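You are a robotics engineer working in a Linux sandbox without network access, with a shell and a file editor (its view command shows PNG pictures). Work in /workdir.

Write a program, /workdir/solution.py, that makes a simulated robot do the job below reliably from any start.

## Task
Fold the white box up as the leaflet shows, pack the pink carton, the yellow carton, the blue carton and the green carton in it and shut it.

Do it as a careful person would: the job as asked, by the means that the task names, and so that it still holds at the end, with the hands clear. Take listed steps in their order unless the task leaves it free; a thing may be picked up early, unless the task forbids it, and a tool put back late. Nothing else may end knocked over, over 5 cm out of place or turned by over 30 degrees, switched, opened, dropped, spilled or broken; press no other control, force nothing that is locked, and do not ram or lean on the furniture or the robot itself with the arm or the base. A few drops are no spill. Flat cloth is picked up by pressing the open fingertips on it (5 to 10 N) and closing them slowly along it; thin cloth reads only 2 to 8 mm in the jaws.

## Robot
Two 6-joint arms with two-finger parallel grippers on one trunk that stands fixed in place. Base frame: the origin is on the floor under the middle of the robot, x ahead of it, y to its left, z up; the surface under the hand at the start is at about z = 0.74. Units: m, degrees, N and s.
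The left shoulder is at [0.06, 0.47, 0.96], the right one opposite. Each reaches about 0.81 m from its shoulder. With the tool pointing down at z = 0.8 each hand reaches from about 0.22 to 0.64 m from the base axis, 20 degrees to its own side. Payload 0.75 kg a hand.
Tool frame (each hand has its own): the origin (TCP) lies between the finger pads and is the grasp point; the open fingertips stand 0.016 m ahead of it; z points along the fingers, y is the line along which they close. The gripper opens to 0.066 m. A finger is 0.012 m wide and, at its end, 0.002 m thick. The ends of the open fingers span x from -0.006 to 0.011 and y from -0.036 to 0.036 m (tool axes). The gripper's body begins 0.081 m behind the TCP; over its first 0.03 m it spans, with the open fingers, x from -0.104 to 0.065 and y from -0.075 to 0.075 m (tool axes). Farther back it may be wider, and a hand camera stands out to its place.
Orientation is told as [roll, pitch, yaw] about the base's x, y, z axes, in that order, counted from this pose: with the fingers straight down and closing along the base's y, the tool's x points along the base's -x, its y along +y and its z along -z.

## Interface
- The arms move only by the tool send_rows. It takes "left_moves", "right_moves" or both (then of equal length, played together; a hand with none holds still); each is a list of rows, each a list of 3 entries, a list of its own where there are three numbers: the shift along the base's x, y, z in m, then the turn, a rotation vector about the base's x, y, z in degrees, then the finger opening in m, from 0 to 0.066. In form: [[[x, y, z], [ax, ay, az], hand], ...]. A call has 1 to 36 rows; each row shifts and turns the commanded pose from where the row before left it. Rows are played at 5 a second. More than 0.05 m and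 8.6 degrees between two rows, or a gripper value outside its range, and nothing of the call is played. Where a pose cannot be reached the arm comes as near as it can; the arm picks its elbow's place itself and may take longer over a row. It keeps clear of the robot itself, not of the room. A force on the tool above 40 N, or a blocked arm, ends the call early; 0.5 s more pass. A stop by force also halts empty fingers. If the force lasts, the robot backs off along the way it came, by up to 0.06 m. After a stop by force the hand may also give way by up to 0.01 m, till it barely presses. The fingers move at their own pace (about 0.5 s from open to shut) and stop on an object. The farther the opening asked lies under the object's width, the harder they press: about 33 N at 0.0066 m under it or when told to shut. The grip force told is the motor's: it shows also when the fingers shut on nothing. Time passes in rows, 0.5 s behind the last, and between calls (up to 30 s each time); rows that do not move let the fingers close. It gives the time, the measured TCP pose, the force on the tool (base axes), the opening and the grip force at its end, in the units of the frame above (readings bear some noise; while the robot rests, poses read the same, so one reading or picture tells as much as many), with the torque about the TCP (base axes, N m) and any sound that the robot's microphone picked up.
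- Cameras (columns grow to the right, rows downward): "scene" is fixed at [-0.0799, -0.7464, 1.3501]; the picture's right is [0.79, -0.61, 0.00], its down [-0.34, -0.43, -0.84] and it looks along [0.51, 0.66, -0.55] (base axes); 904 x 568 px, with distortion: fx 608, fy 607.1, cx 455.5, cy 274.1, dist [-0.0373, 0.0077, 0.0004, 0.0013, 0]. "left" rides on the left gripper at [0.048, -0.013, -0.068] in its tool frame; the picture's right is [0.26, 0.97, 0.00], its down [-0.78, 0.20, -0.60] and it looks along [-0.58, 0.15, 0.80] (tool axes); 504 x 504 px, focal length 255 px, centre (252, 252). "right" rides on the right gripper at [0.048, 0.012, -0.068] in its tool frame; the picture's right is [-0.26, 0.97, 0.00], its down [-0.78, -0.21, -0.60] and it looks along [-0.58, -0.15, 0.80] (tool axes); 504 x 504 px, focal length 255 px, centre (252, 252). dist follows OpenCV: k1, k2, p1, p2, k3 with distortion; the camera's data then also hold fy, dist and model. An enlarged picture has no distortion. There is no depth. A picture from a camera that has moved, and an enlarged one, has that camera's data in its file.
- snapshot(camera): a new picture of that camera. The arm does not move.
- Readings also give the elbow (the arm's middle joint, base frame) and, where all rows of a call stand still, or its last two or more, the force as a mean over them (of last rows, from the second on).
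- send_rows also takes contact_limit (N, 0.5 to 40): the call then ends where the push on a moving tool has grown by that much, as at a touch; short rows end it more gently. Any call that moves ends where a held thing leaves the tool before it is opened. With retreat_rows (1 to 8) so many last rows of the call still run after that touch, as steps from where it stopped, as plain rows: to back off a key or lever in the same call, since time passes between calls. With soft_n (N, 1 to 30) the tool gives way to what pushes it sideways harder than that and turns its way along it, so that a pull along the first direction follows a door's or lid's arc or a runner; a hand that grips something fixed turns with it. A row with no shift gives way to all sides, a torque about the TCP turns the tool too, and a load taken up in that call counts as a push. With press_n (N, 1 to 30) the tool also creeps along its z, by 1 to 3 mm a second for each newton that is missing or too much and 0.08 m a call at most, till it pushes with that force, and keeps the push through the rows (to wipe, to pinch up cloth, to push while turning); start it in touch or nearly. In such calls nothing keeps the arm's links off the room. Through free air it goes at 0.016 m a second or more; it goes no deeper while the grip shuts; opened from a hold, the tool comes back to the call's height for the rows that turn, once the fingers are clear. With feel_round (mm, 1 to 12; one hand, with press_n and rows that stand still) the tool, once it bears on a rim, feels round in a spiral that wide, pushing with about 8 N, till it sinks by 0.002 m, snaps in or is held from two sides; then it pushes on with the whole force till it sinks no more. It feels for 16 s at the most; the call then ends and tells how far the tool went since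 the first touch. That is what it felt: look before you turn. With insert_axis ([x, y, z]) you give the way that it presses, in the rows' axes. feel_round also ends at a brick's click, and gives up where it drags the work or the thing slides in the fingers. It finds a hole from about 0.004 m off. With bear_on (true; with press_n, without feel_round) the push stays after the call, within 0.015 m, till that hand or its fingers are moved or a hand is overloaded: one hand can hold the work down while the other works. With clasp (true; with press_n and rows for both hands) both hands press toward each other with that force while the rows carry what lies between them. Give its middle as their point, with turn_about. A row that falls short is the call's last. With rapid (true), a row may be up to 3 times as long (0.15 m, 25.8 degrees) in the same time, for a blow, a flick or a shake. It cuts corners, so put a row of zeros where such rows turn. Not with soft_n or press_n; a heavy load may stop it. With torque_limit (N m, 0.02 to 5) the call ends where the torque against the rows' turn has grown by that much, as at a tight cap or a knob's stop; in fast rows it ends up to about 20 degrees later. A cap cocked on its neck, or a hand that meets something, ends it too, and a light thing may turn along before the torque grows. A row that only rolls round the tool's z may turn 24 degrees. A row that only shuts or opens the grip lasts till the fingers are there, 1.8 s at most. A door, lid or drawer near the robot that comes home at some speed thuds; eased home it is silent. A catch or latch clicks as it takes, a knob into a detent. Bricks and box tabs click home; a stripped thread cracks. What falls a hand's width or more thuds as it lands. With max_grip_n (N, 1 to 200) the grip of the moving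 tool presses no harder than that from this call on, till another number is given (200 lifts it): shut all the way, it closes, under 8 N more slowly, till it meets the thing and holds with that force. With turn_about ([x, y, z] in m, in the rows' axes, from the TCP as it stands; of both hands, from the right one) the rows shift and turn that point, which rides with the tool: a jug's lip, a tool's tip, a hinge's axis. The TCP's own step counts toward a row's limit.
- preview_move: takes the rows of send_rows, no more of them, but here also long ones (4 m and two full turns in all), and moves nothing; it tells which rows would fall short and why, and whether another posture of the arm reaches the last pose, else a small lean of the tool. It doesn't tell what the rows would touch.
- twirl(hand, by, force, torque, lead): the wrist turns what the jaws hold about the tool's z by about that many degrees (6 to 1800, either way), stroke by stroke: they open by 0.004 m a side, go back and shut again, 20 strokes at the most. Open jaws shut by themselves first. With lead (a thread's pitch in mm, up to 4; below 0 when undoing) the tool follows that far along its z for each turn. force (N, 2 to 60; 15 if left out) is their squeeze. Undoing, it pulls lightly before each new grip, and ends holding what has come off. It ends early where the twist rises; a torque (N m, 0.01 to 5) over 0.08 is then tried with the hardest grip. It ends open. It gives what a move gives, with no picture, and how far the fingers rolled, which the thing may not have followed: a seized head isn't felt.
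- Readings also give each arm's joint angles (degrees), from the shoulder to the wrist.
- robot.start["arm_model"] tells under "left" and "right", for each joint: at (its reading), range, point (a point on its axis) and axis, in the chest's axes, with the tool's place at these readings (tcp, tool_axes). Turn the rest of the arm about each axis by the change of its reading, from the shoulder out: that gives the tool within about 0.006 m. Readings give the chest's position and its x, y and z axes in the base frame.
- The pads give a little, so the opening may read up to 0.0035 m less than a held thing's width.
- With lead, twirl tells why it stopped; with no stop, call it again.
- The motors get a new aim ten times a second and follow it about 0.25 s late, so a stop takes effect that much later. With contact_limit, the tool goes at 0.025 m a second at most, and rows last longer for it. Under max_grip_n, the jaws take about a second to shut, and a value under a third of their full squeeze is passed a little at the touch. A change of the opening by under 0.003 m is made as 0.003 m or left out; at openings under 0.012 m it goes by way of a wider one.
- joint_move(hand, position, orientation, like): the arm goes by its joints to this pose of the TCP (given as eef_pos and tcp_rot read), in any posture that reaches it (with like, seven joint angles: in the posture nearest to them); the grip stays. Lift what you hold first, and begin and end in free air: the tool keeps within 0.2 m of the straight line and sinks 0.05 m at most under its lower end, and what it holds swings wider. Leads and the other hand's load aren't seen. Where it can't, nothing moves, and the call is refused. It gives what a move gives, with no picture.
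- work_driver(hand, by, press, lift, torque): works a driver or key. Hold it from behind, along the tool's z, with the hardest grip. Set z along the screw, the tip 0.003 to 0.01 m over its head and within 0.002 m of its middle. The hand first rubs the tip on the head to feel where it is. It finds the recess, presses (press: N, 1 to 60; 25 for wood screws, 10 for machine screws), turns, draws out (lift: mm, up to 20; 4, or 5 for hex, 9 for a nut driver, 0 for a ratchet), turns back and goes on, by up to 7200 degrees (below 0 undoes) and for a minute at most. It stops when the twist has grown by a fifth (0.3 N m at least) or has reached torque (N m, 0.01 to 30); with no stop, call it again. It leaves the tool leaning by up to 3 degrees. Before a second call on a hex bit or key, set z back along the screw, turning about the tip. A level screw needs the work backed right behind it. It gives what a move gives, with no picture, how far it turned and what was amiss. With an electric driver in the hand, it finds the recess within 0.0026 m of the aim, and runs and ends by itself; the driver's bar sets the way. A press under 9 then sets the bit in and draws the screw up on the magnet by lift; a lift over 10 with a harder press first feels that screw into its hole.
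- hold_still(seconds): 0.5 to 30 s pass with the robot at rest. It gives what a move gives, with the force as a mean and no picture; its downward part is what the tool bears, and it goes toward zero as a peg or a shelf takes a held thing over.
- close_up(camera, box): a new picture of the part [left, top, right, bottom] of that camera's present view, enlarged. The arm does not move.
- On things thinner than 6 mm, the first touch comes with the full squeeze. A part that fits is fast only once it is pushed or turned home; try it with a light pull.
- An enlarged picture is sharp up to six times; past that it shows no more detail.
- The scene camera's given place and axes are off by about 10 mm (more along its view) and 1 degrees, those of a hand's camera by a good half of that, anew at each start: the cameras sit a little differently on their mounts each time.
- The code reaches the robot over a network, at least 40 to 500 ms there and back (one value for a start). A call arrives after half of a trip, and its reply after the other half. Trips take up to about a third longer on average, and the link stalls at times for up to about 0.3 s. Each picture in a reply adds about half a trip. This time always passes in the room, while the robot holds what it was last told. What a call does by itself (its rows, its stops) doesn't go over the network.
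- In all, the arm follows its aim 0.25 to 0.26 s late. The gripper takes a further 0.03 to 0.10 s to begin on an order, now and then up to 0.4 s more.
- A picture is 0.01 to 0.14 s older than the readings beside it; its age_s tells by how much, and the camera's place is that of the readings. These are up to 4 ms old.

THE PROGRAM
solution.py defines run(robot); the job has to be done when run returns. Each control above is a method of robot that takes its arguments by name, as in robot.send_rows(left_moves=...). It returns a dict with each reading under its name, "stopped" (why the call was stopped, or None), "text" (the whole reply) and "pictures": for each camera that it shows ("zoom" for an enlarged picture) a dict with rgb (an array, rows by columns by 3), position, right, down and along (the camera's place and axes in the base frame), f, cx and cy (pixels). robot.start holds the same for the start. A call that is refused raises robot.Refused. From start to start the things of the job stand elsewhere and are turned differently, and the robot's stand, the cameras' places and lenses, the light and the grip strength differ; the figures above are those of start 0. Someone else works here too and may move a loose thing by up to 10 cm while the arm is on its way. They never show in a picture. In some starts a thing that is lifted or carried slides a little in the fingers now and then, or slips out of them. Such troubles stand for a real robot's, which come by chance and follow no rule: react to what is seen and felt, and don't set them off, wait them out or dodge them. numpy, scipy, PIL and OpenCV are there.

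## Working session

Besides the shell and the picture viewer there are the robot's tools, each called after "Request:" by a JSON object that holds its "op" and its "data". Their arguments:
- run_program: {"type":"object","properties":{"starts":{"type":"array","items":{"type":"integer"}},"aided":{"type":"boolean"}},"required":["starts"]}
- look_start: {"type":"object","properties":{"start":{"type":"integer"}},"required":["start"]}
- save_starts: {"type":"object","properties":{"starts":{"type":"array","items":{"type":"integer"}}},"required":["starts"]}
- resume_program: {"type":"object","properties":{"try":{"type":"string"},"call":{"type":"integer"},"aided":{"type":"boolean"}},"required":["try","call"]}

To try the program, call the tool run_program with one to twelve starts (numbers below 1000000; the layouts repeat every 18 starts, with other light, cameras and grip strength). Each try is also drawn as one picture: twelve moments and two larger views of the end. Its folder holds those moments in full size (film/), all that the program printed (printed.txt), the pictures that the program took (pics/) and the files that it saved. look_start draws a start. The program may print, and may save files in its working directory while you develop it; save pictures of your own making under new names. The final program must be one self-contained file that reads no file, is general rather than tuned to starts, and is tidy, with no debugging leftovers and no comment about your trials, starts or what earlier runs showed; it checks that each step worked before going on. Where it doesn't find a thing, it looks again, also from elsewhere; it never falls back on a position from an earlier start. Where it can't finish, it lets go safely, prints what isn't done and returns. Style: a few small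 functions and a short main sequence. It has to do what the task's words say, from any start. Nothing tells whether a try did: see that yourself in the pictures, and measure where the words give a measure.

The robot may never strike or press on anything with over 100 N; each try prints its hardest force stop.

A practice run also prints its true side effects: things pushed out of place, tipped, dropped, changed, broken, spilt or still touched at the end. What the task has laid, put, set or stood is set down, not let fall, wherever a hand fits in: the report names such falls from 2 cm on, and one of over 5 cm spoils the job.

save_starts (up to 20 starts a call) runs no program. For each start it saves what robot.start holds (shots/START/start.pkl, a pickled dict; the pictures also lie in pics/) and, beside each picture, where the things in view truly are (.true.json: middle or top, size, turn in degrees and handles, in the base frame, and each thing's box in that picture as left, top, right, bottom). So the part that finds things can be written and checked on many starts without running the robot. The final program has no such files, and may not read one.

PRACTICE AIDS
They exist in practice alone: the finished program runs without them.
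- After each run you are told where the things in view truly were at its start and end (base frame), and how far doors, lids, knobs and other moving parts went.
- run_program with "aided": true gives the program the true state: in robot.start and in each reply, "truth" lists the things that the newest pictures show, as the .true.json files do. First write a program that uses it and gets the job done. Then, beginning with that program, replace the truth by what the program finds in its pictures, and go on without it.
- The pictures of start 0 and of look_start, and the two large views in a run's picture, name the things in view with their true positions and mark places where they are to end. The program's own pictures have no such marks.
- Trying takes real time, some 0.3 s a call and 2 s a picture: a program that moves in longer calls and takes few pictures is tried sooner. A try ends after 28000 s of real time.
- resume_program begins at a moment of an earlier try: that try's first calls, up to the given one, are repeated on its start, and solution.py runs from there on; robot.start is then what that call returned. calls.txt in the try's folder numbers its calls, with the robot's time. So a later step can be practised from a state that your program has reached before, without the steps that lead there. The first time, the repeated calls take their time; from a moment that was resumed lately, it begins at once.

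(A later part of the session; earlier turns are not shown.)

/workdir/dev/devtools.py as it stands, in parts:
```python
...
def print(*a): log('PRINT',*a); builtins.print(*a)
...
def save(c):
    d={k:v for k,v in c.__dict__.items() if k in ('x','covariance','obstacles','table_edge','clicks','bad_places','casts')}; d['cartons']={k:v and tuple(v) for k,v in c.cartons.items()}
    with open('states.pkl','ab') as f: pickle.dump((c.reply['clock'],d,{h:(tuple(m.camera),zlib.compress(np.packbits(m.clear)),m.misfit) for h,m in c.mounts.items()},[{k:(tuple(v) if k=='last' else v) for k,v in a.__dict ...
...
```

View /workdir/pics/s.png

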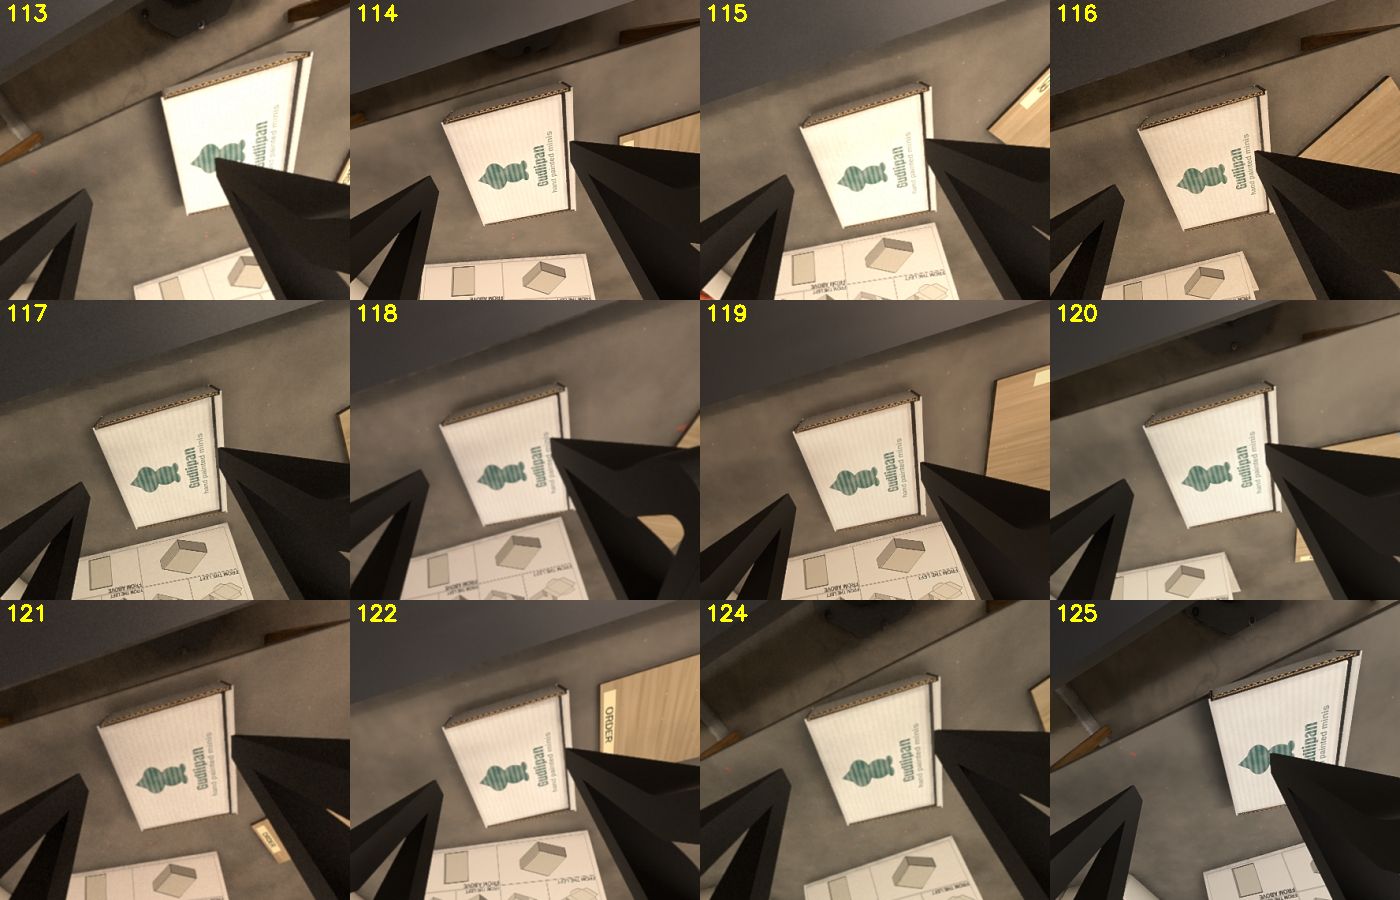

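```bash
cd /workdir && cmp solution.py dev/final_a.py && echo same && wc -l solution.py && grep -n -i -E "open\(|pickle|truth|imwrite|np\.load|start [0-9]|trial|earlier run|debug" solution.py | head -20; ls | head -50
```

```text
same
1830 solution.py
__pycache__
dev
pics
runs
shots
solution.py
src
src_v1
src_v10
src_v2
src_v3
src_v4
src_v5
src_v6
src_v7
src_v8
src_v9
start0
```

Request:
{"op": "run_program", "data": {"starts": [108,109,110,111,112,123]}}

```text
start 108: the program ran to its end; ended at 1347 s after 639 calls; force stops 0; side effects: none; picture: runs/089_start108/film.png
truly, at the start (base frame, m): white box middle [0.432, -0.2, 0.741], turned 156.0 degrees; pink carton middle [0.404, 0.241, 0.76], turned -72.0 degrees; white box inside top [0.431, -0.201, 0.743], turned 156.0 degrees; yellow carton middle [0.482, 0.21, 0.76], turned -82.0 degrees; blue carton middle [0.535, 0.275, 0.76], turned -79.0 degrees; green carton middle [0.614, 0.244, 0.76], turned -69.0 degrees; white box right side middle [0.32, -0.149, 0.741], turned to 0.0 degrees (shut 90.0, open 0.0); white box right front ear middle [0.364, -0.051, 0.741], turned to -0.0 degrees (shut 90.0, open 0.0); white box front wall middle [0.477, -0.101, 0.741], turned to -0.0 degrees (shut 90.0, open 0.0); white box wall top middle [0.489, -0.074, 0.741], turned to -0.0 degrees (shut 90.0, open 0.0); white box right back ear middle [0.275, -0.247, 0.741], turned to 0.0 degrees (shut 90.0, open 0.0); white box inner wall middle [0.501, -0.047, 0.741], turned to -0.0 degrees (shut 90.0, open 0.0); white box back wall middle [0.387, -0.298, 0.741], turned to -0.0 degrees (shut 90.0, open 0.0); order board middle [0.499, 0.24, 0.744], turned -76.0 degrees; white box left side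 middle [0.544, -0.251, 0.741], turned to -0.0 degrees (shut 90.0, open 0.0); white box left front ear middle [0.588, -0.153, 0.741], turned to -0.0 degrees (shut 90.0, open 0.0)
truly, at the end (base frame, m): white box middle [0.379, -0.14, 0.741], turned 172.0 degrees; pink carton middle [0.411, -0.188, 0.754], turned 81.0 degrees; white box inside top [0.379, -0.142, 0.743], turned 172.0 degrees; yellow carton middle [0.333, -0.172, 0.754], turned 82.0 degrees; blue carton middle [0.42, -0.119, 0.754], turned 81.0 degrees; green carton middle [0.343, -0.103, 0.754], turned -99.0 degrees; white box back wall middle [0.367, -0.222, 0.768], turned to 87.7 degrees (shut 90.0, open 0.0); white box right back ear middle [0.301, -0.208, 0.768], turned to 89.5 degrees (shut 90.0, open 0.0); order board middle [0.499, 0.24, 0.744], turned -76.0 degrees; white box left back ear middle [0.434, -0.227, 0.768], turned to 89.5 degrees (shut 90.0, open 0.0); white box lid middle [0.378, -0.147, 0.793], turned to 93.4 degrees (shut 90.0, open 0.0); white box right lid wing middle [0.289, -0.131, 0.773], turned to 94.0 degrees (shut 90.0, open 0.0); white box right side middle [0.283, -0.126, 0.768], turned to 89.6 degrees (shut 90.0, open 0.0); white box left side middle [0.475, -0.154, 0.768], turned to 89.6 degrees (shut 90.0, open 0.0); white box wall top middle [0.39, -0.062, 0.795], turned to 89.8 degrees (shut 90.0, open 0.0); white box lid flap middle [0.389, -0.071, 0.769], turned to 86.4 degrees (shut 90.0, open 0.0)
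truly, parts that move: white box right side turns from 90 (shut) to 0 (open) degrees: 0 at the start, 0 to 139.7 on the way, 89.6 at the end; white box right front ear turns from 90 (shut) to 0 (open) degrees: -0 at the start, -10.5 to 153.4 on the way, 89.6 at the end; white box front wall turns from 90 (shut) to 0 (open) degrees: -0 at the start, -2.8 to 92 on the way, 89.5 at the end; white box wall top turns from 90 (shut) to 0 (open) degrees: -0 at the start, -0.2 to 90.8 on the way, 89.8 at the end; white box right back ear turns from 90 (shut) to 0 (open) degrees: 0 at the start, -10.5 to 157 on the way, 89.5 at the end; white box inner wall turns from 90 (shut) to 0 (open) degrees: -0 at the start, -0 to 124.3 on the way, 89.4 at the end; white box back wall turns from 90 (shut) to 0 (open) degrees: -0 at the start, -1 to 87.7 on the way, 87.7 at the end; white box left side turns from 90 (shut) to 0 (open) degrees: -0 at the start, -0 to 138 on the way, 89.6 at the end

start 109: the program ran to its end; ended at 1442 s after 657 calls; force stops 0; side effects: none; picture: runs/089_start109/film.png
truly, at the start (base frame, m): white box middle [0.271, -0.13, 0.741], turned 179.0 degrees; pink carton middle [0.499, 0.279, 0.76], turned 140.0 degrees; white box inside top [0.271, -0.132, 0.743], turned 179.0 degrees; yellow carton middle [0.416, 0.265, 0.76], turned 130.0 degrees; blue carton middle [0.404, 0.181, 0.76], turned 133.0 degrees; green carton middle [0.321, 0.168, 0.76], turned 143.0 degrees; white box left side middle [0.394, -0.131, 0.741], turned to 0.0 degrees (shut 90.0, open 0.0); white box left front ear middle [0.395, -0.024, 0.741], turned to -0.0 degrees (shut 90.0, open 0.0); white box front wall middle [0.272, -0.022,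 0.741], turned to -0.0 degrees (shut 90.0, open 0.0); white box wall top middle [0.273, 0.008, 0.741], turned to -0.0 degrees (shut 90.0, open 0.0); white box left back ear middle [0.393, -0.239, 0.741], turned to 0.0 degrees (shut 90.0, open 0.0); white box inner wall middle [0.273, 0.037, 0.741], turned to -0.0 degrees (shut 90.0, open 0.0); white box back wall middle [0.27, -0.238, 0.741], turned to -0.0 degrees (shut 90.0, open 0.0); order board middle [0.417, 0.23, 0.744], turned 136.0 degrees; box leaflet middle [0.599, -0.216, 0.873], turned -89.0 degrees; white box left lid wing middle [0.382, -0.346, 0.741], turned to 0.0 degrees (shut 90.0, open 0.0)
truly, at the end (base frame, m): white box middle [0.329, -0.113, 0.741], turned 179.0 degrees; pink carton middle [0.37, -0.148, 0.754], turned -92.0 degrees; white box inside top [0.329, -0.115, 0.743], turned 179.0 degrees; yellow carton middle [0.29, -0.146, 0.754], turned -92.0 degrees; blue carton middle [0.372, -0.085, 0.754], turned 89.0 degrees; green carton middle [0.293, -0.083, 0.754], turned 89.0 degrees; order board middle [0.417, 0.23, 0.744], turned 136.0 degrees; white box back wall middle [0.328, -0.196, 0.768], turned to 87.7 degrees (shut 90.0, open 0.0); white box right back ear middle [0.261, -0.191, 0.768], turned to 89.5 degrees (shut 90.0, open 0.0); white box left back ear middle [0.396, -0.192, 0.768], turned to 89.5 degrees (shut 90.0, open 0.0); white box lid middle [0.329, -0.12, 0.792], turned to 93.8 degrees (shut 90.0, open 0.0); white box right lid wing middle [0.24, -0.116, 0.772], turned to 97.9 degrees (shut 90.0, open 0.0); white box right side middle [0.233, -0.112, 0.768], turned to 89.6 degrees (shut 90.0, open 0.0); white box wall top middle [0.33, -0.034, 0.795], turned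 to 90.1 degrees (shut 90.0, open 0.0); white box left side middle [0.426, -0.114, 0.768], turned to 89.6 degrees (shut 90.0, open 0.0); white box front wall middle [0.33, -0.031, 0.768], turned to 89.5 degrees (shut 90.0, open 0.0)
truly, parts that move: white box left side turns from 90 (shut) to 0 (open) degrees: 0 at the start, 0 to 136.6 on the way, 89.6 at the end; white box left front ear turns from 90 (shut) to 0 (open) degrees: -0 at the start, -4 to 149.4 on the way, 89.6 at the end; white box front wall turns from 90 (shut) to 0 (open) degrees: -0 at the start, -3.5 to 93.1 on the way, 89.5 at the end; white box wall top turns from 90 (shut) to 0 (open) degrees: -0 at the start, -0.1 to 90.8 on the way, 90.1 at the end; white box left back ear turns from 90 (shut) to 0 (open) degrees: 0 at the start, -4 to 153.5 on the way, 89.5 at the end; white box inner wall turns from 90 (shut) to 0 (open) degrees: -0 at the start, -0 to 124.2 on the way, 89.1 at the end; white box back wall turns from 90 (shut) to 0 (open) degrees: -0 at the start, -1.4 to 90.4 on the way, 87.7 at the end; white box left lid wing turns from 90 (shut) to 0 (open) degrees: 0 at the start, 0 to 171.1 on the way, 98.2 at the end

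start 110: the program ran to its end; ended at 1330 s after 678 calls; force stops 0; side effects: none; picture: runs/089_start110/film.png
truly, at the start (base frame, m): white box middle [0.368, -0.145, 0.741], turned -179.0 degrees; pink carton middle [0.506, 0.165, 0.76], turned 95.0 degrees; white box inside top [0.369, -0.147, 0.743], turned -179.0 degrees; yellow carton middle [0.438, 0.214, 0.76], turned 85.0 degrees; blue carton middle [0.37, 0.164, 0.76], turned 88.0 degrees; green carton middle [0.302, 0.213, 0.76], turned 98.0 degrees; white box front wall middle [0.367, -0.037, 0.741], turned to -0.0 degrees (shut 90.0, open 0.0); white box right side middle [0.245, -0.147, 0.741], turned to 0.0 degrees (shut 90.0, open 0.0); white box wall top middle [0.367, -0.007, 0.741], turned to -0.0 degrees (shut 90.0, open 0.0); white box right front ear middle [0.244, -0.039, 0.741], turned to -0.0 degrees (shut 90.0, open 0.0); white box back wall middle [0.37, -0.253, 0.741], turned to -0.0 degrees (shut 90.0, open 0.0); white box inner wall middle [0.366, 0.022, 0.741], turned to -0.0 degrees (shut 90.0, open 0.0); order board middle [0.414, 0.189, 0.744], turned 91.0 degrees; white box right back ear middle [0.247, -0.254, 0.741], turned to 0.0 degrees (shut 90.0, open 0.0); white box left side middle [0.492, -0.144, 0.741], turned to 0.0 degrees (shut 90.0, open 0.0); white box left front ear middle [0.49, -0.036, 0.741], turned to -0.0 degrees (shut 90.0, open 0.0)
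truly, at the end (base frame, m): white box middle [0.331, -0.115, 0.741], turned -179.0 degrees; pink carton middle [0.37, -0.152, 0.754], turned 91.0 degrees; white box inside top [0.331, -0.117, 0.743], turned -179.0 degrees; yellow carton middle [0.292, -0.153, 0.754], turned -88.0 degrees; blue carton middle [0.371, -0.083, 0.754], turned -89.0 degrees; green carton middle [0.288, -0.083, 0.754], turned -87.0 degrees; order board middle [0.414, 0.189, 0.744], turned 91.0 degrees; white box back wall middle [0.333, -0.198, 0.768], turned to 87.6 degrees (shut 90.0, open 0.0); white box right back ear middle [0.266, -0.195, 0.768], turned to 89.5 degrees (shut 90.0, open 0.0); white box left back ear middle [0.401, -0.192, 0.768], turned to 89.5 degrees (shut 90.0, open 0.0); white box lid middle [0.331, -0.122, 0.795], turned to 92.0 degrees (shut 90.0, open 0.0); white box right lid wing middle [0.24, -0.121, 0.775], turned to 92.5 degrees (shut 90.0, open 0.0); white box right side middle [0.235, -0.117, 0.768], turned to 89.5 degrees (shut 90.0, open 0.0); white box wall top middle [0.329, -0.036, 0.795], turned to 89.8 degrees (shut 90.0, open 0.0); white box left side middle [0.428, -0.112, 0.768], turned to 89.5 degrees (shut 90.0, open 0.0); box leaflet middle [0.643, -0.264, 0.873], turned -94.0 degrees
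truly, parts that move: white box front wall turns from 90 (shut) to 0 (open) degrees: -0 at the start, -2.3 to 93 on the way, 89.5 at the end; white box right side turns from 90 (shut) to 0 (open) degrees: 0 at the start, 0 to 139.8 on the way, 89.5 at the end; white box wall top turns from 90 (shut) to 0 (open) degrees: -0 at the start, -0.1 to 90.9 on the way, 89.8 at the end; white box right front ear turns from 90 (shut) to 0 (open) degrees: -0 at the start, -11.2 to 153.4 on the way, 89.6 at the end; white box back wall turns from 90 (shut) to 0 (open) degrees: -0 at the start, -1.4 to 87.6 on the way, 87.6 at the end; white box inner wall turns from 90 (shut) to 0 (open) degrees: -0 at the start, -0 to 126.5 on the way, 89.5 at the end; white box right back ear turns from 90 (shut) to 0 (open) degrees: 0 at the start, -11.1 to 154.9 on the way, 89.5 at the end; white box left side turns from 90 (shut) to 0 (open) degrees: 0 at the start, 0 to 136.5 on the way, 89.5 at the end

start 111: the program ran to its end; ended at 1266 s after 613 calls; force stops 0; side effects: none; picture: runs/089_start111/film.png
truly, at the start (base frame, m): white box middle [0.408, -0.158, 0.741], turned 172.0 degrees; pink carton middle [0.509, 0.15, 0.76], turned 49.0 degrees; white box inside top [0.407, -0.159, 0.743], turned 172.0 degrees; yellow carton middle [0.497, 0.233, 0.76], turned 39.0 degrees; blue carton middle [0.413, 0.247, 0.76], turned 42.0 degrees; green carton middle [0.401, 0.33, 0.76], turned 52.0 degrees; white box right front ear middle [0.301, -0.034, 0.741], turned to -0.0 degrees (shut 90.0, open 0.0); white box front wall middle [0.423, -0.051, 0.741], turned to -0.0 degrees (shut 90.0, open 0.0); white box wall top middle [0.427, -0.021,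 0.741], turned to -0.0 degrees (shut 90.0, open 0.0); white box right side middle [0.286, -0.141, 0.741], turned to 0.0 degrees (shut 90.0, open 0.0); white box inner wall middle [0.431, 0.008, 0.741], turned to -0.0 degrees (shut 90.0, open 0.0); order board middle [0.462, 0.233, 0.744], turned 45.0 degrees; white box right back ear middle [0.271, -0.247, 0.741], turned to 0.0 degrees (shut 90.0, open 0.0); white box left front ear middle [0.545, -0.069, 0.741], turned to -0.0 degrees (shut 90.0, open 0.0); white box back wall middle [0.392, -0.265, 0.741], turned to -0.0 degrees (shut 90.0, open 0.0); white box left side middle [0.53, -0.175, 0.741], turned to 0.0 degrees (shut 90.0, open 0.0)
truly, at the end (base frame, m): white box middle [0.34, -0.108, 0.741], turned -179.0 degrees; pink carton middle [0.377, -0.145, 0.754], turned -91.0 degrees; white box inside top [0.34, -0.11, 0.743], turned -179.0 degrees; yellow carton middle [0.299, -0.148, 0.754], turned -89.0 degrees; blue carton middle [0.377, -0.081, 0.754], turned -90.0 degrees; green carton middle [0.297, -0.081, 0.754], turned -90.0 degrees; order board middle [0.462, 0.233, 0.744], turned 45.0 degrees; white box back wall middle [0.341, -0.19, 0.768], turned to 89.7 degrees (shut 90.0, open 0.0); white box right back ear middle [0.274, -0.187, 0.768], turned to 89.6 degrees (shut 90.0, open 0.0); white box left back ear middle [0.409, -0.186, 0.768], turned to 89.6 degrees (shut 90.0, open 0.0); white box lid middle [0.34, -0.113, 0.791], turned to 92.7 degrees (shut 90.0, open 0.0); white box right lid wing middle [0.25, -0.112, 0.771], turned to 94.3 degrees (shut 90.0, open 0.0); white box wall top middle [0.339, -0.029, 0.795], turned to 90.1 degrees (shut 90.0, open 0.0); white box right side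 middle [0.244, -0.109, 0.768], turned to 89.5 degrees (shut 90.0, open 0.0); white box front wall middle [0.339, -0.026, 0.768], turned to 89.5 degrees (shut 90.0, open 0.0); white box left side middle [0.437, -0.107, 0.768], turned to 89.5 degrees (shut 90.0, open 0.0)
truly, parts that move: white box right front ear turns from 90 (shut) to 0 (open) degrees: -0 at the start, -18.4 to 154.5 on the way, 89.6 at the end; white box front wall turns from 90 (shut) to 0 (open) degrees: -0 at the start, -2.3 to 91.3 on the way, 89.5 at the end; white box wall top turns from 90 (shut) to 0 (open) degrees: -0 at the start, -0.1 to 91.2 on the way, 90.1 at the end; white box right side turns from 90 (shut) to 0 (open) degrees: 0 at the start, 0 to 143 on the way, 89.5 at the end; white box inner wall turns from 90 (shut) to 0 (open) degrees: -0 at the start, -0.3 to 124.8 on the way, 89.1 at the end; white box right back ear turns from 90 (shut) to 0 (open) degrees: 0 at the start, -18.4 to 156.3 on the way, 89.6 at the end; white box left front ear turns from 90 (shut) to 0 (open) degrees: -0 at the start, -10.1 to 148.1 on the way, 89.6 at the end; white box back wall turns from 90 (shut) to 0 (open) degrees: -0 at the start, -1.9 to 90.5 on the way, 89.7 at the end

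start 112: the program ran to its end; ended at 1502 s after 709 calls; force stops 0; side effects: none; picture: runs/089_start112/film.png
truly, at the start (base frame, m): white box middle [0.386, -0.185, 0.741], turned 176.0 degrees; pink carton middle [0.522, 0.24, 0.76], turned 136.0 degrees; white box inside top [0.386, -0.187, 0.743], turned 176.0 degrees; yellow carton middle [0.438, 0.232, 0.76], turned 126.0 degrees; blue carton middle [0.421, 0.149, 0.76], turned 129.0 degrees; green carton middle [0.337, 0.14, 0.76], turned 139.0 degrees; order board middle [0.437, 0.197, 0.744], turned 132.0 degrees; white box right front ear middle [0.271, -0.069, 0.741], turned to -0.0 degrees (shut 90.0, open 0.0); white box right side middle [0.263, -0.176, 0.741], turned to 0.0 degrees (shut 90.0, open 0.0); white box front wall middle [0.393, -0.077, 0.741], turned to -0.0 degrees (shut 90.0, open 0.0); white box wall top middle [0.396, -0.048, 0.741], turned to -0.0 degrees (shut 90.0, open 0.0); white box inner wall middle [0.398, -0.018, 0.741], turned to -0.0 degrees (shut 90.0, open 0.0); white box right back ear middle [0.255, -0.284, 0.741], turned to 0.0 degrees (shut 90.0, open 0.0); white box back wall middle [0.378, -0.293, 0.741], turned to -0.0 degrees (shut 90.0, open 0.0); white box left front ear middle [0.516, -0.087, 0.741], turned to -0.0 degrees (shut 90.0, open 0.0); white box left side middle [0.508, -0.194, 0.741], turned to 0.0 degrees (shut 90.0, open 0.0)
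truly, at the end (base frame, m): white box middle [0.329, -0.135, 0.741], turned 179.0 degrees; pink carton middle [0.366, -0.17, 0.754], turned -92.0 degrees; white box inside top [0.329, -0.137, 0.743], turned 179.0 degrees; yellow carton middle [0.288, -0.168, 0.754], turned -91.0 degrees; blue carton middle [0.37, -0.106, 0.754], turned 89.0 degrees; green carton middle [0.289, -0.104, 0.754], turned 88.0 degrees; order board middle [0.437, 0.197, 0.744], turned 132.0 degrees; white box back wall middle [0.328, -0.217, 0.768], turned to 89.4 degrees (shut 90.0, open 0.0); white box right back ear middle [0.26, -0.212, 0.768], turned to 89.6 degrees (shut 90.0, open 0.0); white box left back ear middle [0.395, -0.214, 0.768], turned to 89.6 degrees (shut 90.0, open 0.0); white box lid middle [0.329, -0.14, 0.791], turned to 93.1 degrees (shut 90.0, open 0.0); white box right lid wing middle [0.239, -0.137, 0.771], turned to 97.5 degrees (shut 90.0, open 0.0); white box right side middle [0.232, -0.134, 0.768], turned to 89.6 degrees (shut 90.0, open 0.0); white box left side middle [0.425, -0.136, 0.768], turned to 89.6 degrees (shut 90.0, open 0.0); white box wall top middle [0.33, -0.056, 0.794], turned to 91.3 degrees (shut 90.0, open 0.0); white box front wall middle [0.33, -0.053, 0.768], turned to 89.5 degrees (shut 90.0, open 0.0)
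truly, parts that move: white box right front ear turns from 90 (shut) to 0 (open) degrees: -0 at the start, -11.3 to 154.1 on the way, 89.6 at the end; white box right side turns from 90 (shut) to 0 (open) degrees: 0 at the start, 0 to 140.1 on the way, 89.6 at the end; white box front wall turns from 90 (shut) to 0 (open) degrees: -0 at the start, -2.2 to 92.6 on the way, 89.5 at the end; white box wall top turns from 90 (shut) to 0 (open) degrees: -0 at the start, -0.1 to 92.1 on the way, 91.3 at the end; white box inner wall turns from 90 (shut) to 0 (open) degrees: -0 at the start, -0 to 125 on the way, 87.9 at the end; white box right back ear turns from 90 (shut) to 0 (open) degrees: 0 at the start, -11.3 to 156.2 on the way, 89.6 at the end; white box back wall turns from 90 (shut) to 0 (open) degrees: -0 at the start, -1.6 to 89.4 on the way, 89.4 at the end; white box left front ear turns from 90 (shut) to 0 (open) degrees: -0 at the start, -29.1 to 148.3 on the way, 89.6 at the end

start 123: the program ran to its end; ended at 1353 s after 608 calls; force stops 0; side effects: none; picture: runs/089_start123/film.png
truly, at the start (base frame, m): white box middle [0.394, -0.181, 0.741], turned -177.0 degrees; pink carton middle [0.581, 0.221, 0.76], turned 115.0 degrees; white box inside top [0.394, -0.183, 0.743], turned -177.0 degrees; yellow carton middle [0.499, 0.244, 0.76], turned 105.0 degrees; blue carton middle [0.454, 0.173, 0.76], turned 108.0 degrees; green carton middle [0.372, 0.195, 0.76], turned 118.0 degrees; white box front wall middle [0.388, -0.073, 0.741], turned to -0.0 degrees (shut 90.0, open 0.0); white box right front ear middle [0.266, -0.08, 0.741], turned to -0.0 degrees (shut 90.0, open 0.0); white box wall top middle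 [0.387, -0.043, 0.741], turned to -0.0 degrees (shut 90.0, open 0.0); white box inner wall middle [0.385, -0.014, 0.741], turned to -0.0 degrees (shut 90.0, open 0.0); white box right side middle [0.271, -0.187, 0.741], turned to 0.0 degrees (shut 90.0, open 0.0); white box left front ear middle [0.511, -0.067, 0.741], turned to -0.0 degrees (shut 90.0, open 0.0); white box left side middle [0.517, -0.175, 0.741], turned to 0.0 degrees (shut 90.0, open 0.0); white box back wall middle [0.399, -0.289, 0.741], turned to -0.0 degrees (shut 90.0, open 0.0); white box right back ear middle [0.276, -0.295, 0.741], turned to 0.0 degrees (shut 90.0, open 0.0); order board middle [0.486, 0.212, 0.744], turned 111.0 degrees
truly, at the end (base frame, m): white box middle [0.328, -0.098, 0.741], turned -179.0 degrees; pink carton middle [0.369, -0.135, 0.754], turned 91.0 degrees; white box inside top [0.328, -0.1, 0.743], turned -179.0 degrees; yellow carton middle [0.288, -0.137, 0.754], turned -89.0 degrees; blue carton middle [0.367, -0.07, 0.754], turned -89.0 degrees; green carton middle [0.288, -0.069, 0.754], turned -90.0 degrees; order board middle [0.486, 0.212, 0.744], turned 111.0 degrees; white box back wall middle [0.33, -0.181, 0.768], turned to 87.6 degrees (shut 90.0, open 0.0); white box right back ear middle [0.262, -0.178, 0.768], turned to 89.5 degrees (shut 90.0, open 0.0); white box left back ear middle [0.397, -0.175, 0.768], turned to 89.5 degrees (shut 90.0, open 0.0); white box lid middle [0.328, -0.105, 0.795], turned to 92.1 degrees (shut 90.0, open 0.0); white box wall top middle [0.326, -0.02, 0.794], turned to 92.2 degrees (shut 90.0, open 0.0); white box front wall middle [0.326, -0.016, 0.768], turned to 89.5 degrees (shut 90.0, open 0.0); white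 box inner wall middle [0.326, -0.023, 0.768], turned to 87.0 degrees (shut 90.0, open 0.0); white box right lid wing middle [0.239, -0.104, 0.775], turned to 97.6 degrees (shut 90.0, open 0.0); white box lid flap middle [0.326, -0.028, 0.773], turned to 87.6 degrees (shut 90.0, open 0.0)
truly, parts that move: white box front wall turns from 90 (shut) to 0 (open) degrees: -0 at the start, -2.1 to 93.3 on the way, 89.5 at the end; white box right front ear turns from 90 (shut) to 0 (open) degrees: -0 at the start, -7.8 to 155 on the way, 89.6 at the end; white box wall top turns from 90 (shut) to 0 (open) degrees: -0 at the start, -0.1 to 93.3 on the way, 92.2 at the end; white box inner wall turns from 90 (shut) to 0 (open) degrees: -0 at the start, -0 to 122.9 on the way, 87 at the end; white box right side turns from 90 (shut) to 0 (open) degrees: 0 at the start, 0 to 138.4 on the way, 89.5 at the end; white box left front ear turns from 90 (shut) to 0 (open) degrees: -0 at the start, -16.4 to 151.2 on the way, 89.6 at the end; white box left side turns from 90 (shut) to 0 (open) degrees: 0 at the start, 0 to 142.2 on the way, 89.6 at the end; white box back wall turns from 90 (shut) to 0 (open) degrees: -0 at the start, -1 to 87.6 on the way, 87.6 at the end
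```

```bash
cd /workdir && for s in 108 109 110 111 112 123; do echo "== $s"; cat runs/089_start$s/printed.txt; done; for s in 113 119 120 121 122; do echo "== 088 $s"; cat runs/088_start$s/printed.txt; done; ls runs/089_start108 runs/089_start108/film
```

```text
== 108
== 109
== 110
== 111
== 112
== 123
== 088 113
Trying again: the right hand cannot get where it is needed.
Trying again: the right hand cannot get where it is needed.
== 088 119
Trying again: the right hand cannot get where it is needed.
Trying again: the right hand cannot get where it is needed.
== 088 120
Trying again: the left hand cannot get where it is needed.
Trying again: the left hand cannot get where it is needed.
Trying again: the left hand cannot get where it is needed.
== 088 121
Trying again: the right hand cannot get where it is needed.
== 088 122
Trying again: the right hand cannot get where it is needed.
runs/089_start108:
calls.txt
film
film.png
pics
printed.txt
solution.py

runs/089_start108/film:
00_0s.png
01_44s.png
02_100s.png
03_144s.png
04_200s.png
05_319s.png
06_448s.png
07_698s.png
08_816s.png
09_958s.png
10_1181s.png
11_1347s.png
```

View /workdir/runs/089_start123/film.png

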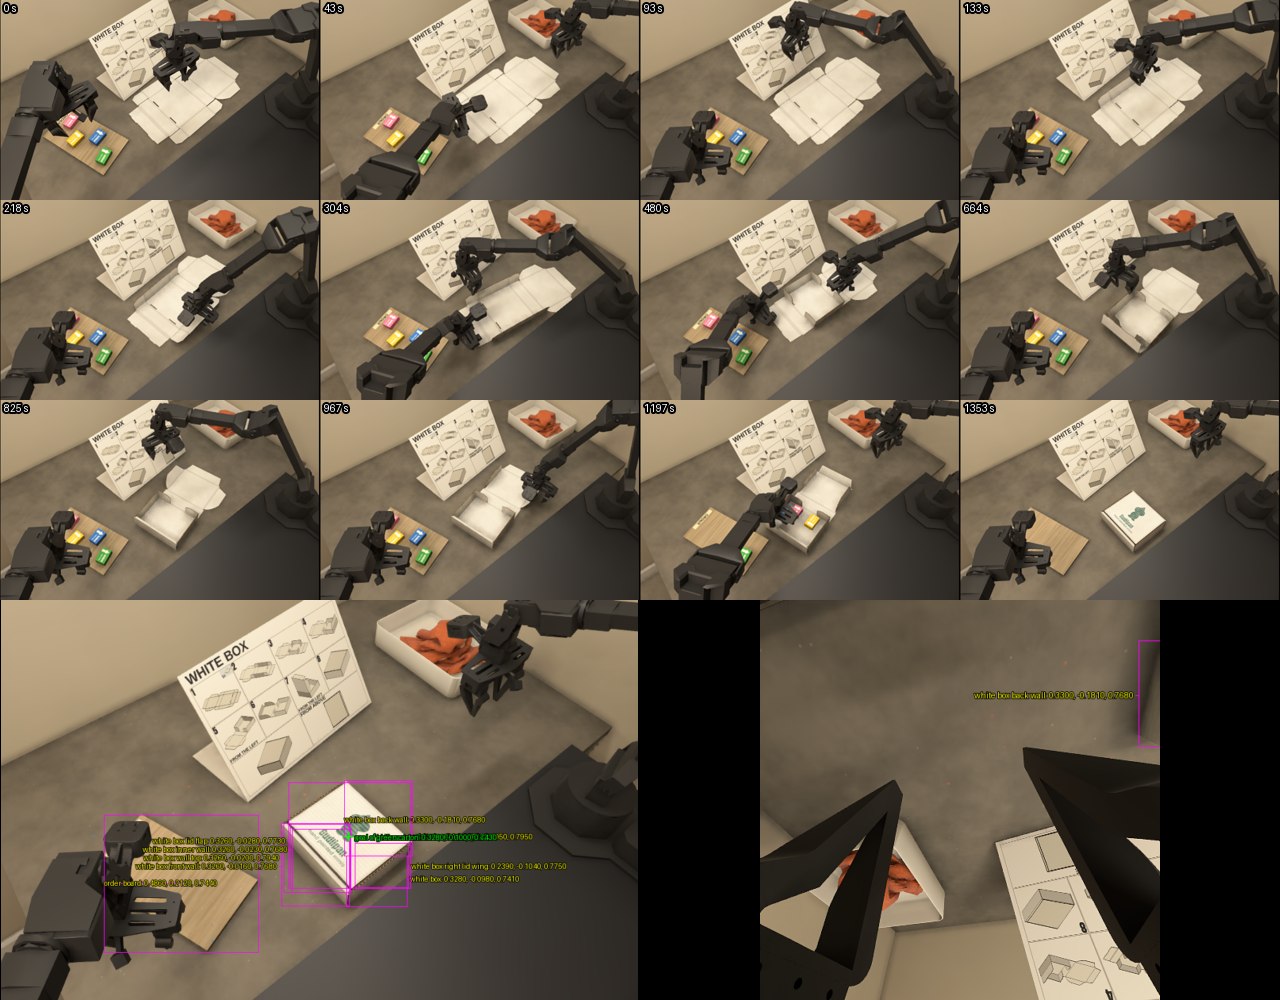

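```bash
cd /workdir && python3 - <<'E'
import glob
from PIL import Image, ImageDraw
ims=[]
for s in (108,109,110,111,112,123):
    f=sorted(glob.glob(f'runs/089_start{s}/film/*.png'))[-1]
    im=Image.open(f).convert('RGB')
    print(s,f,im.size)
    im=im.resize((640,int(640*im.size[1]/im.size[0])))
    ImageDraw.Draw(im).text((4,4),str(s),fill=(255,255,0))
    ims.append(im)
w,h=ims[0].size
o=Image.new('RGB',(w*2,h*3))
for i,im in enumerate(ims): o.paste(im,((i%2)*w,(i//2)*h))
o.save('pics/end089.png')
E
```

```text
108 runs/089_start108/film/11_1347s.png (640, 400)
109 runs/089_start109/film/11_1442s.png (640, 400)
110 runs/089_start110/film/11_1330s.png (640, 400)
111 runs/089_start111/film/11_1266s.png (640, 400)
112 runs/089_start112/film/11_1502s.png (640, 400)
123 runs/089_start123/film/11_1353s.png (640, 400)
```

View /workdir/pics/end089.png

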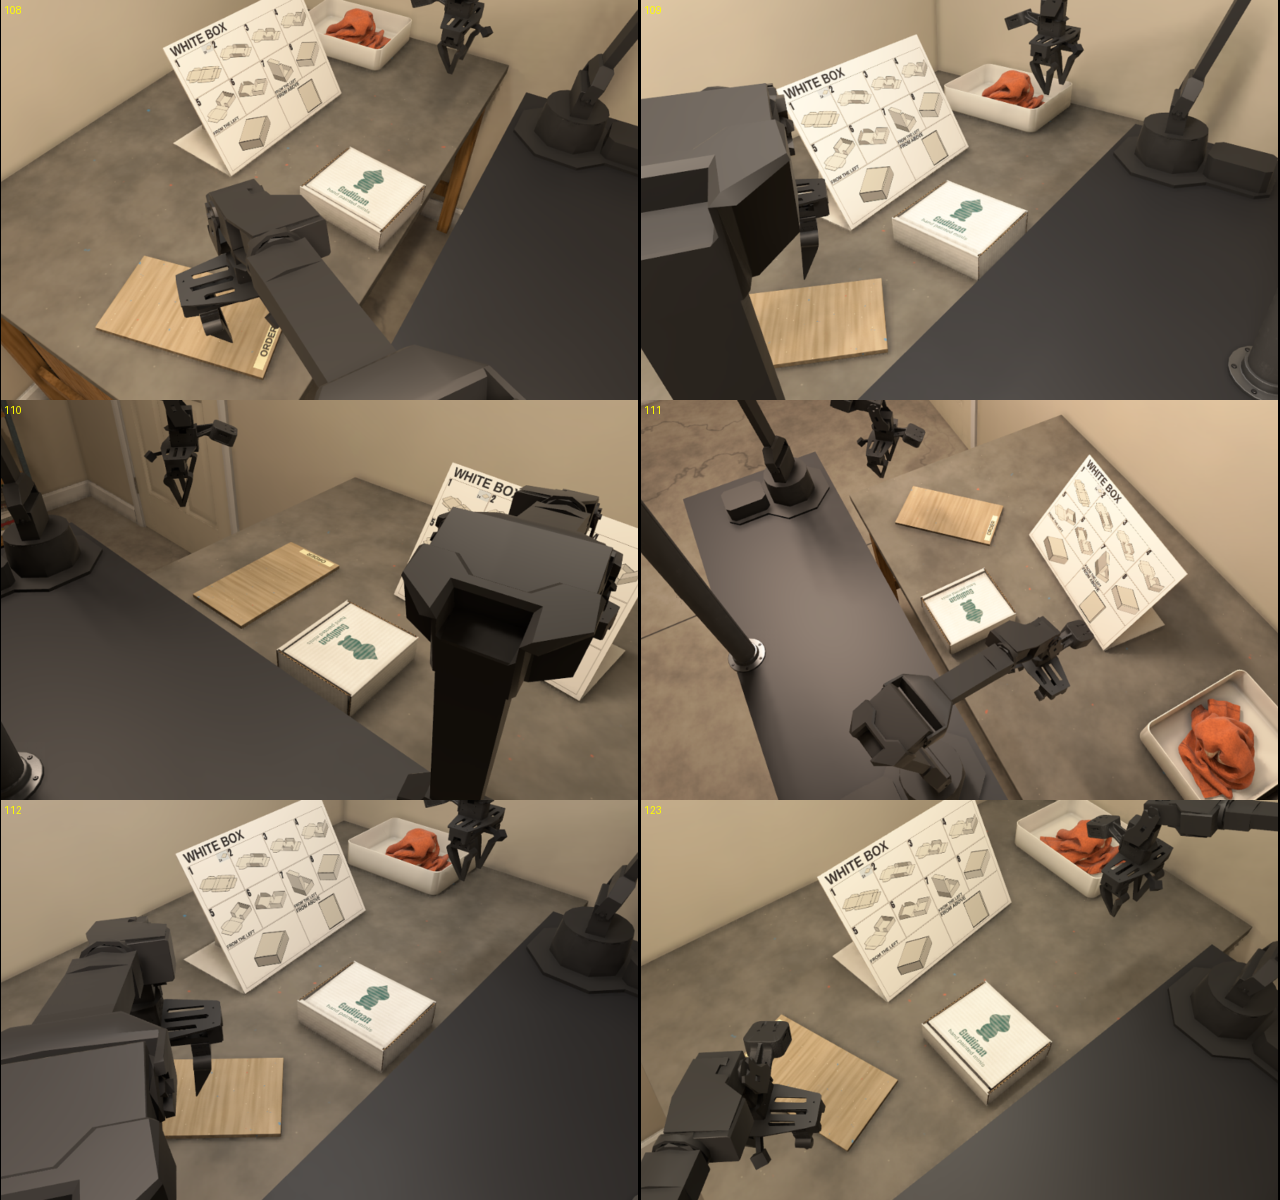

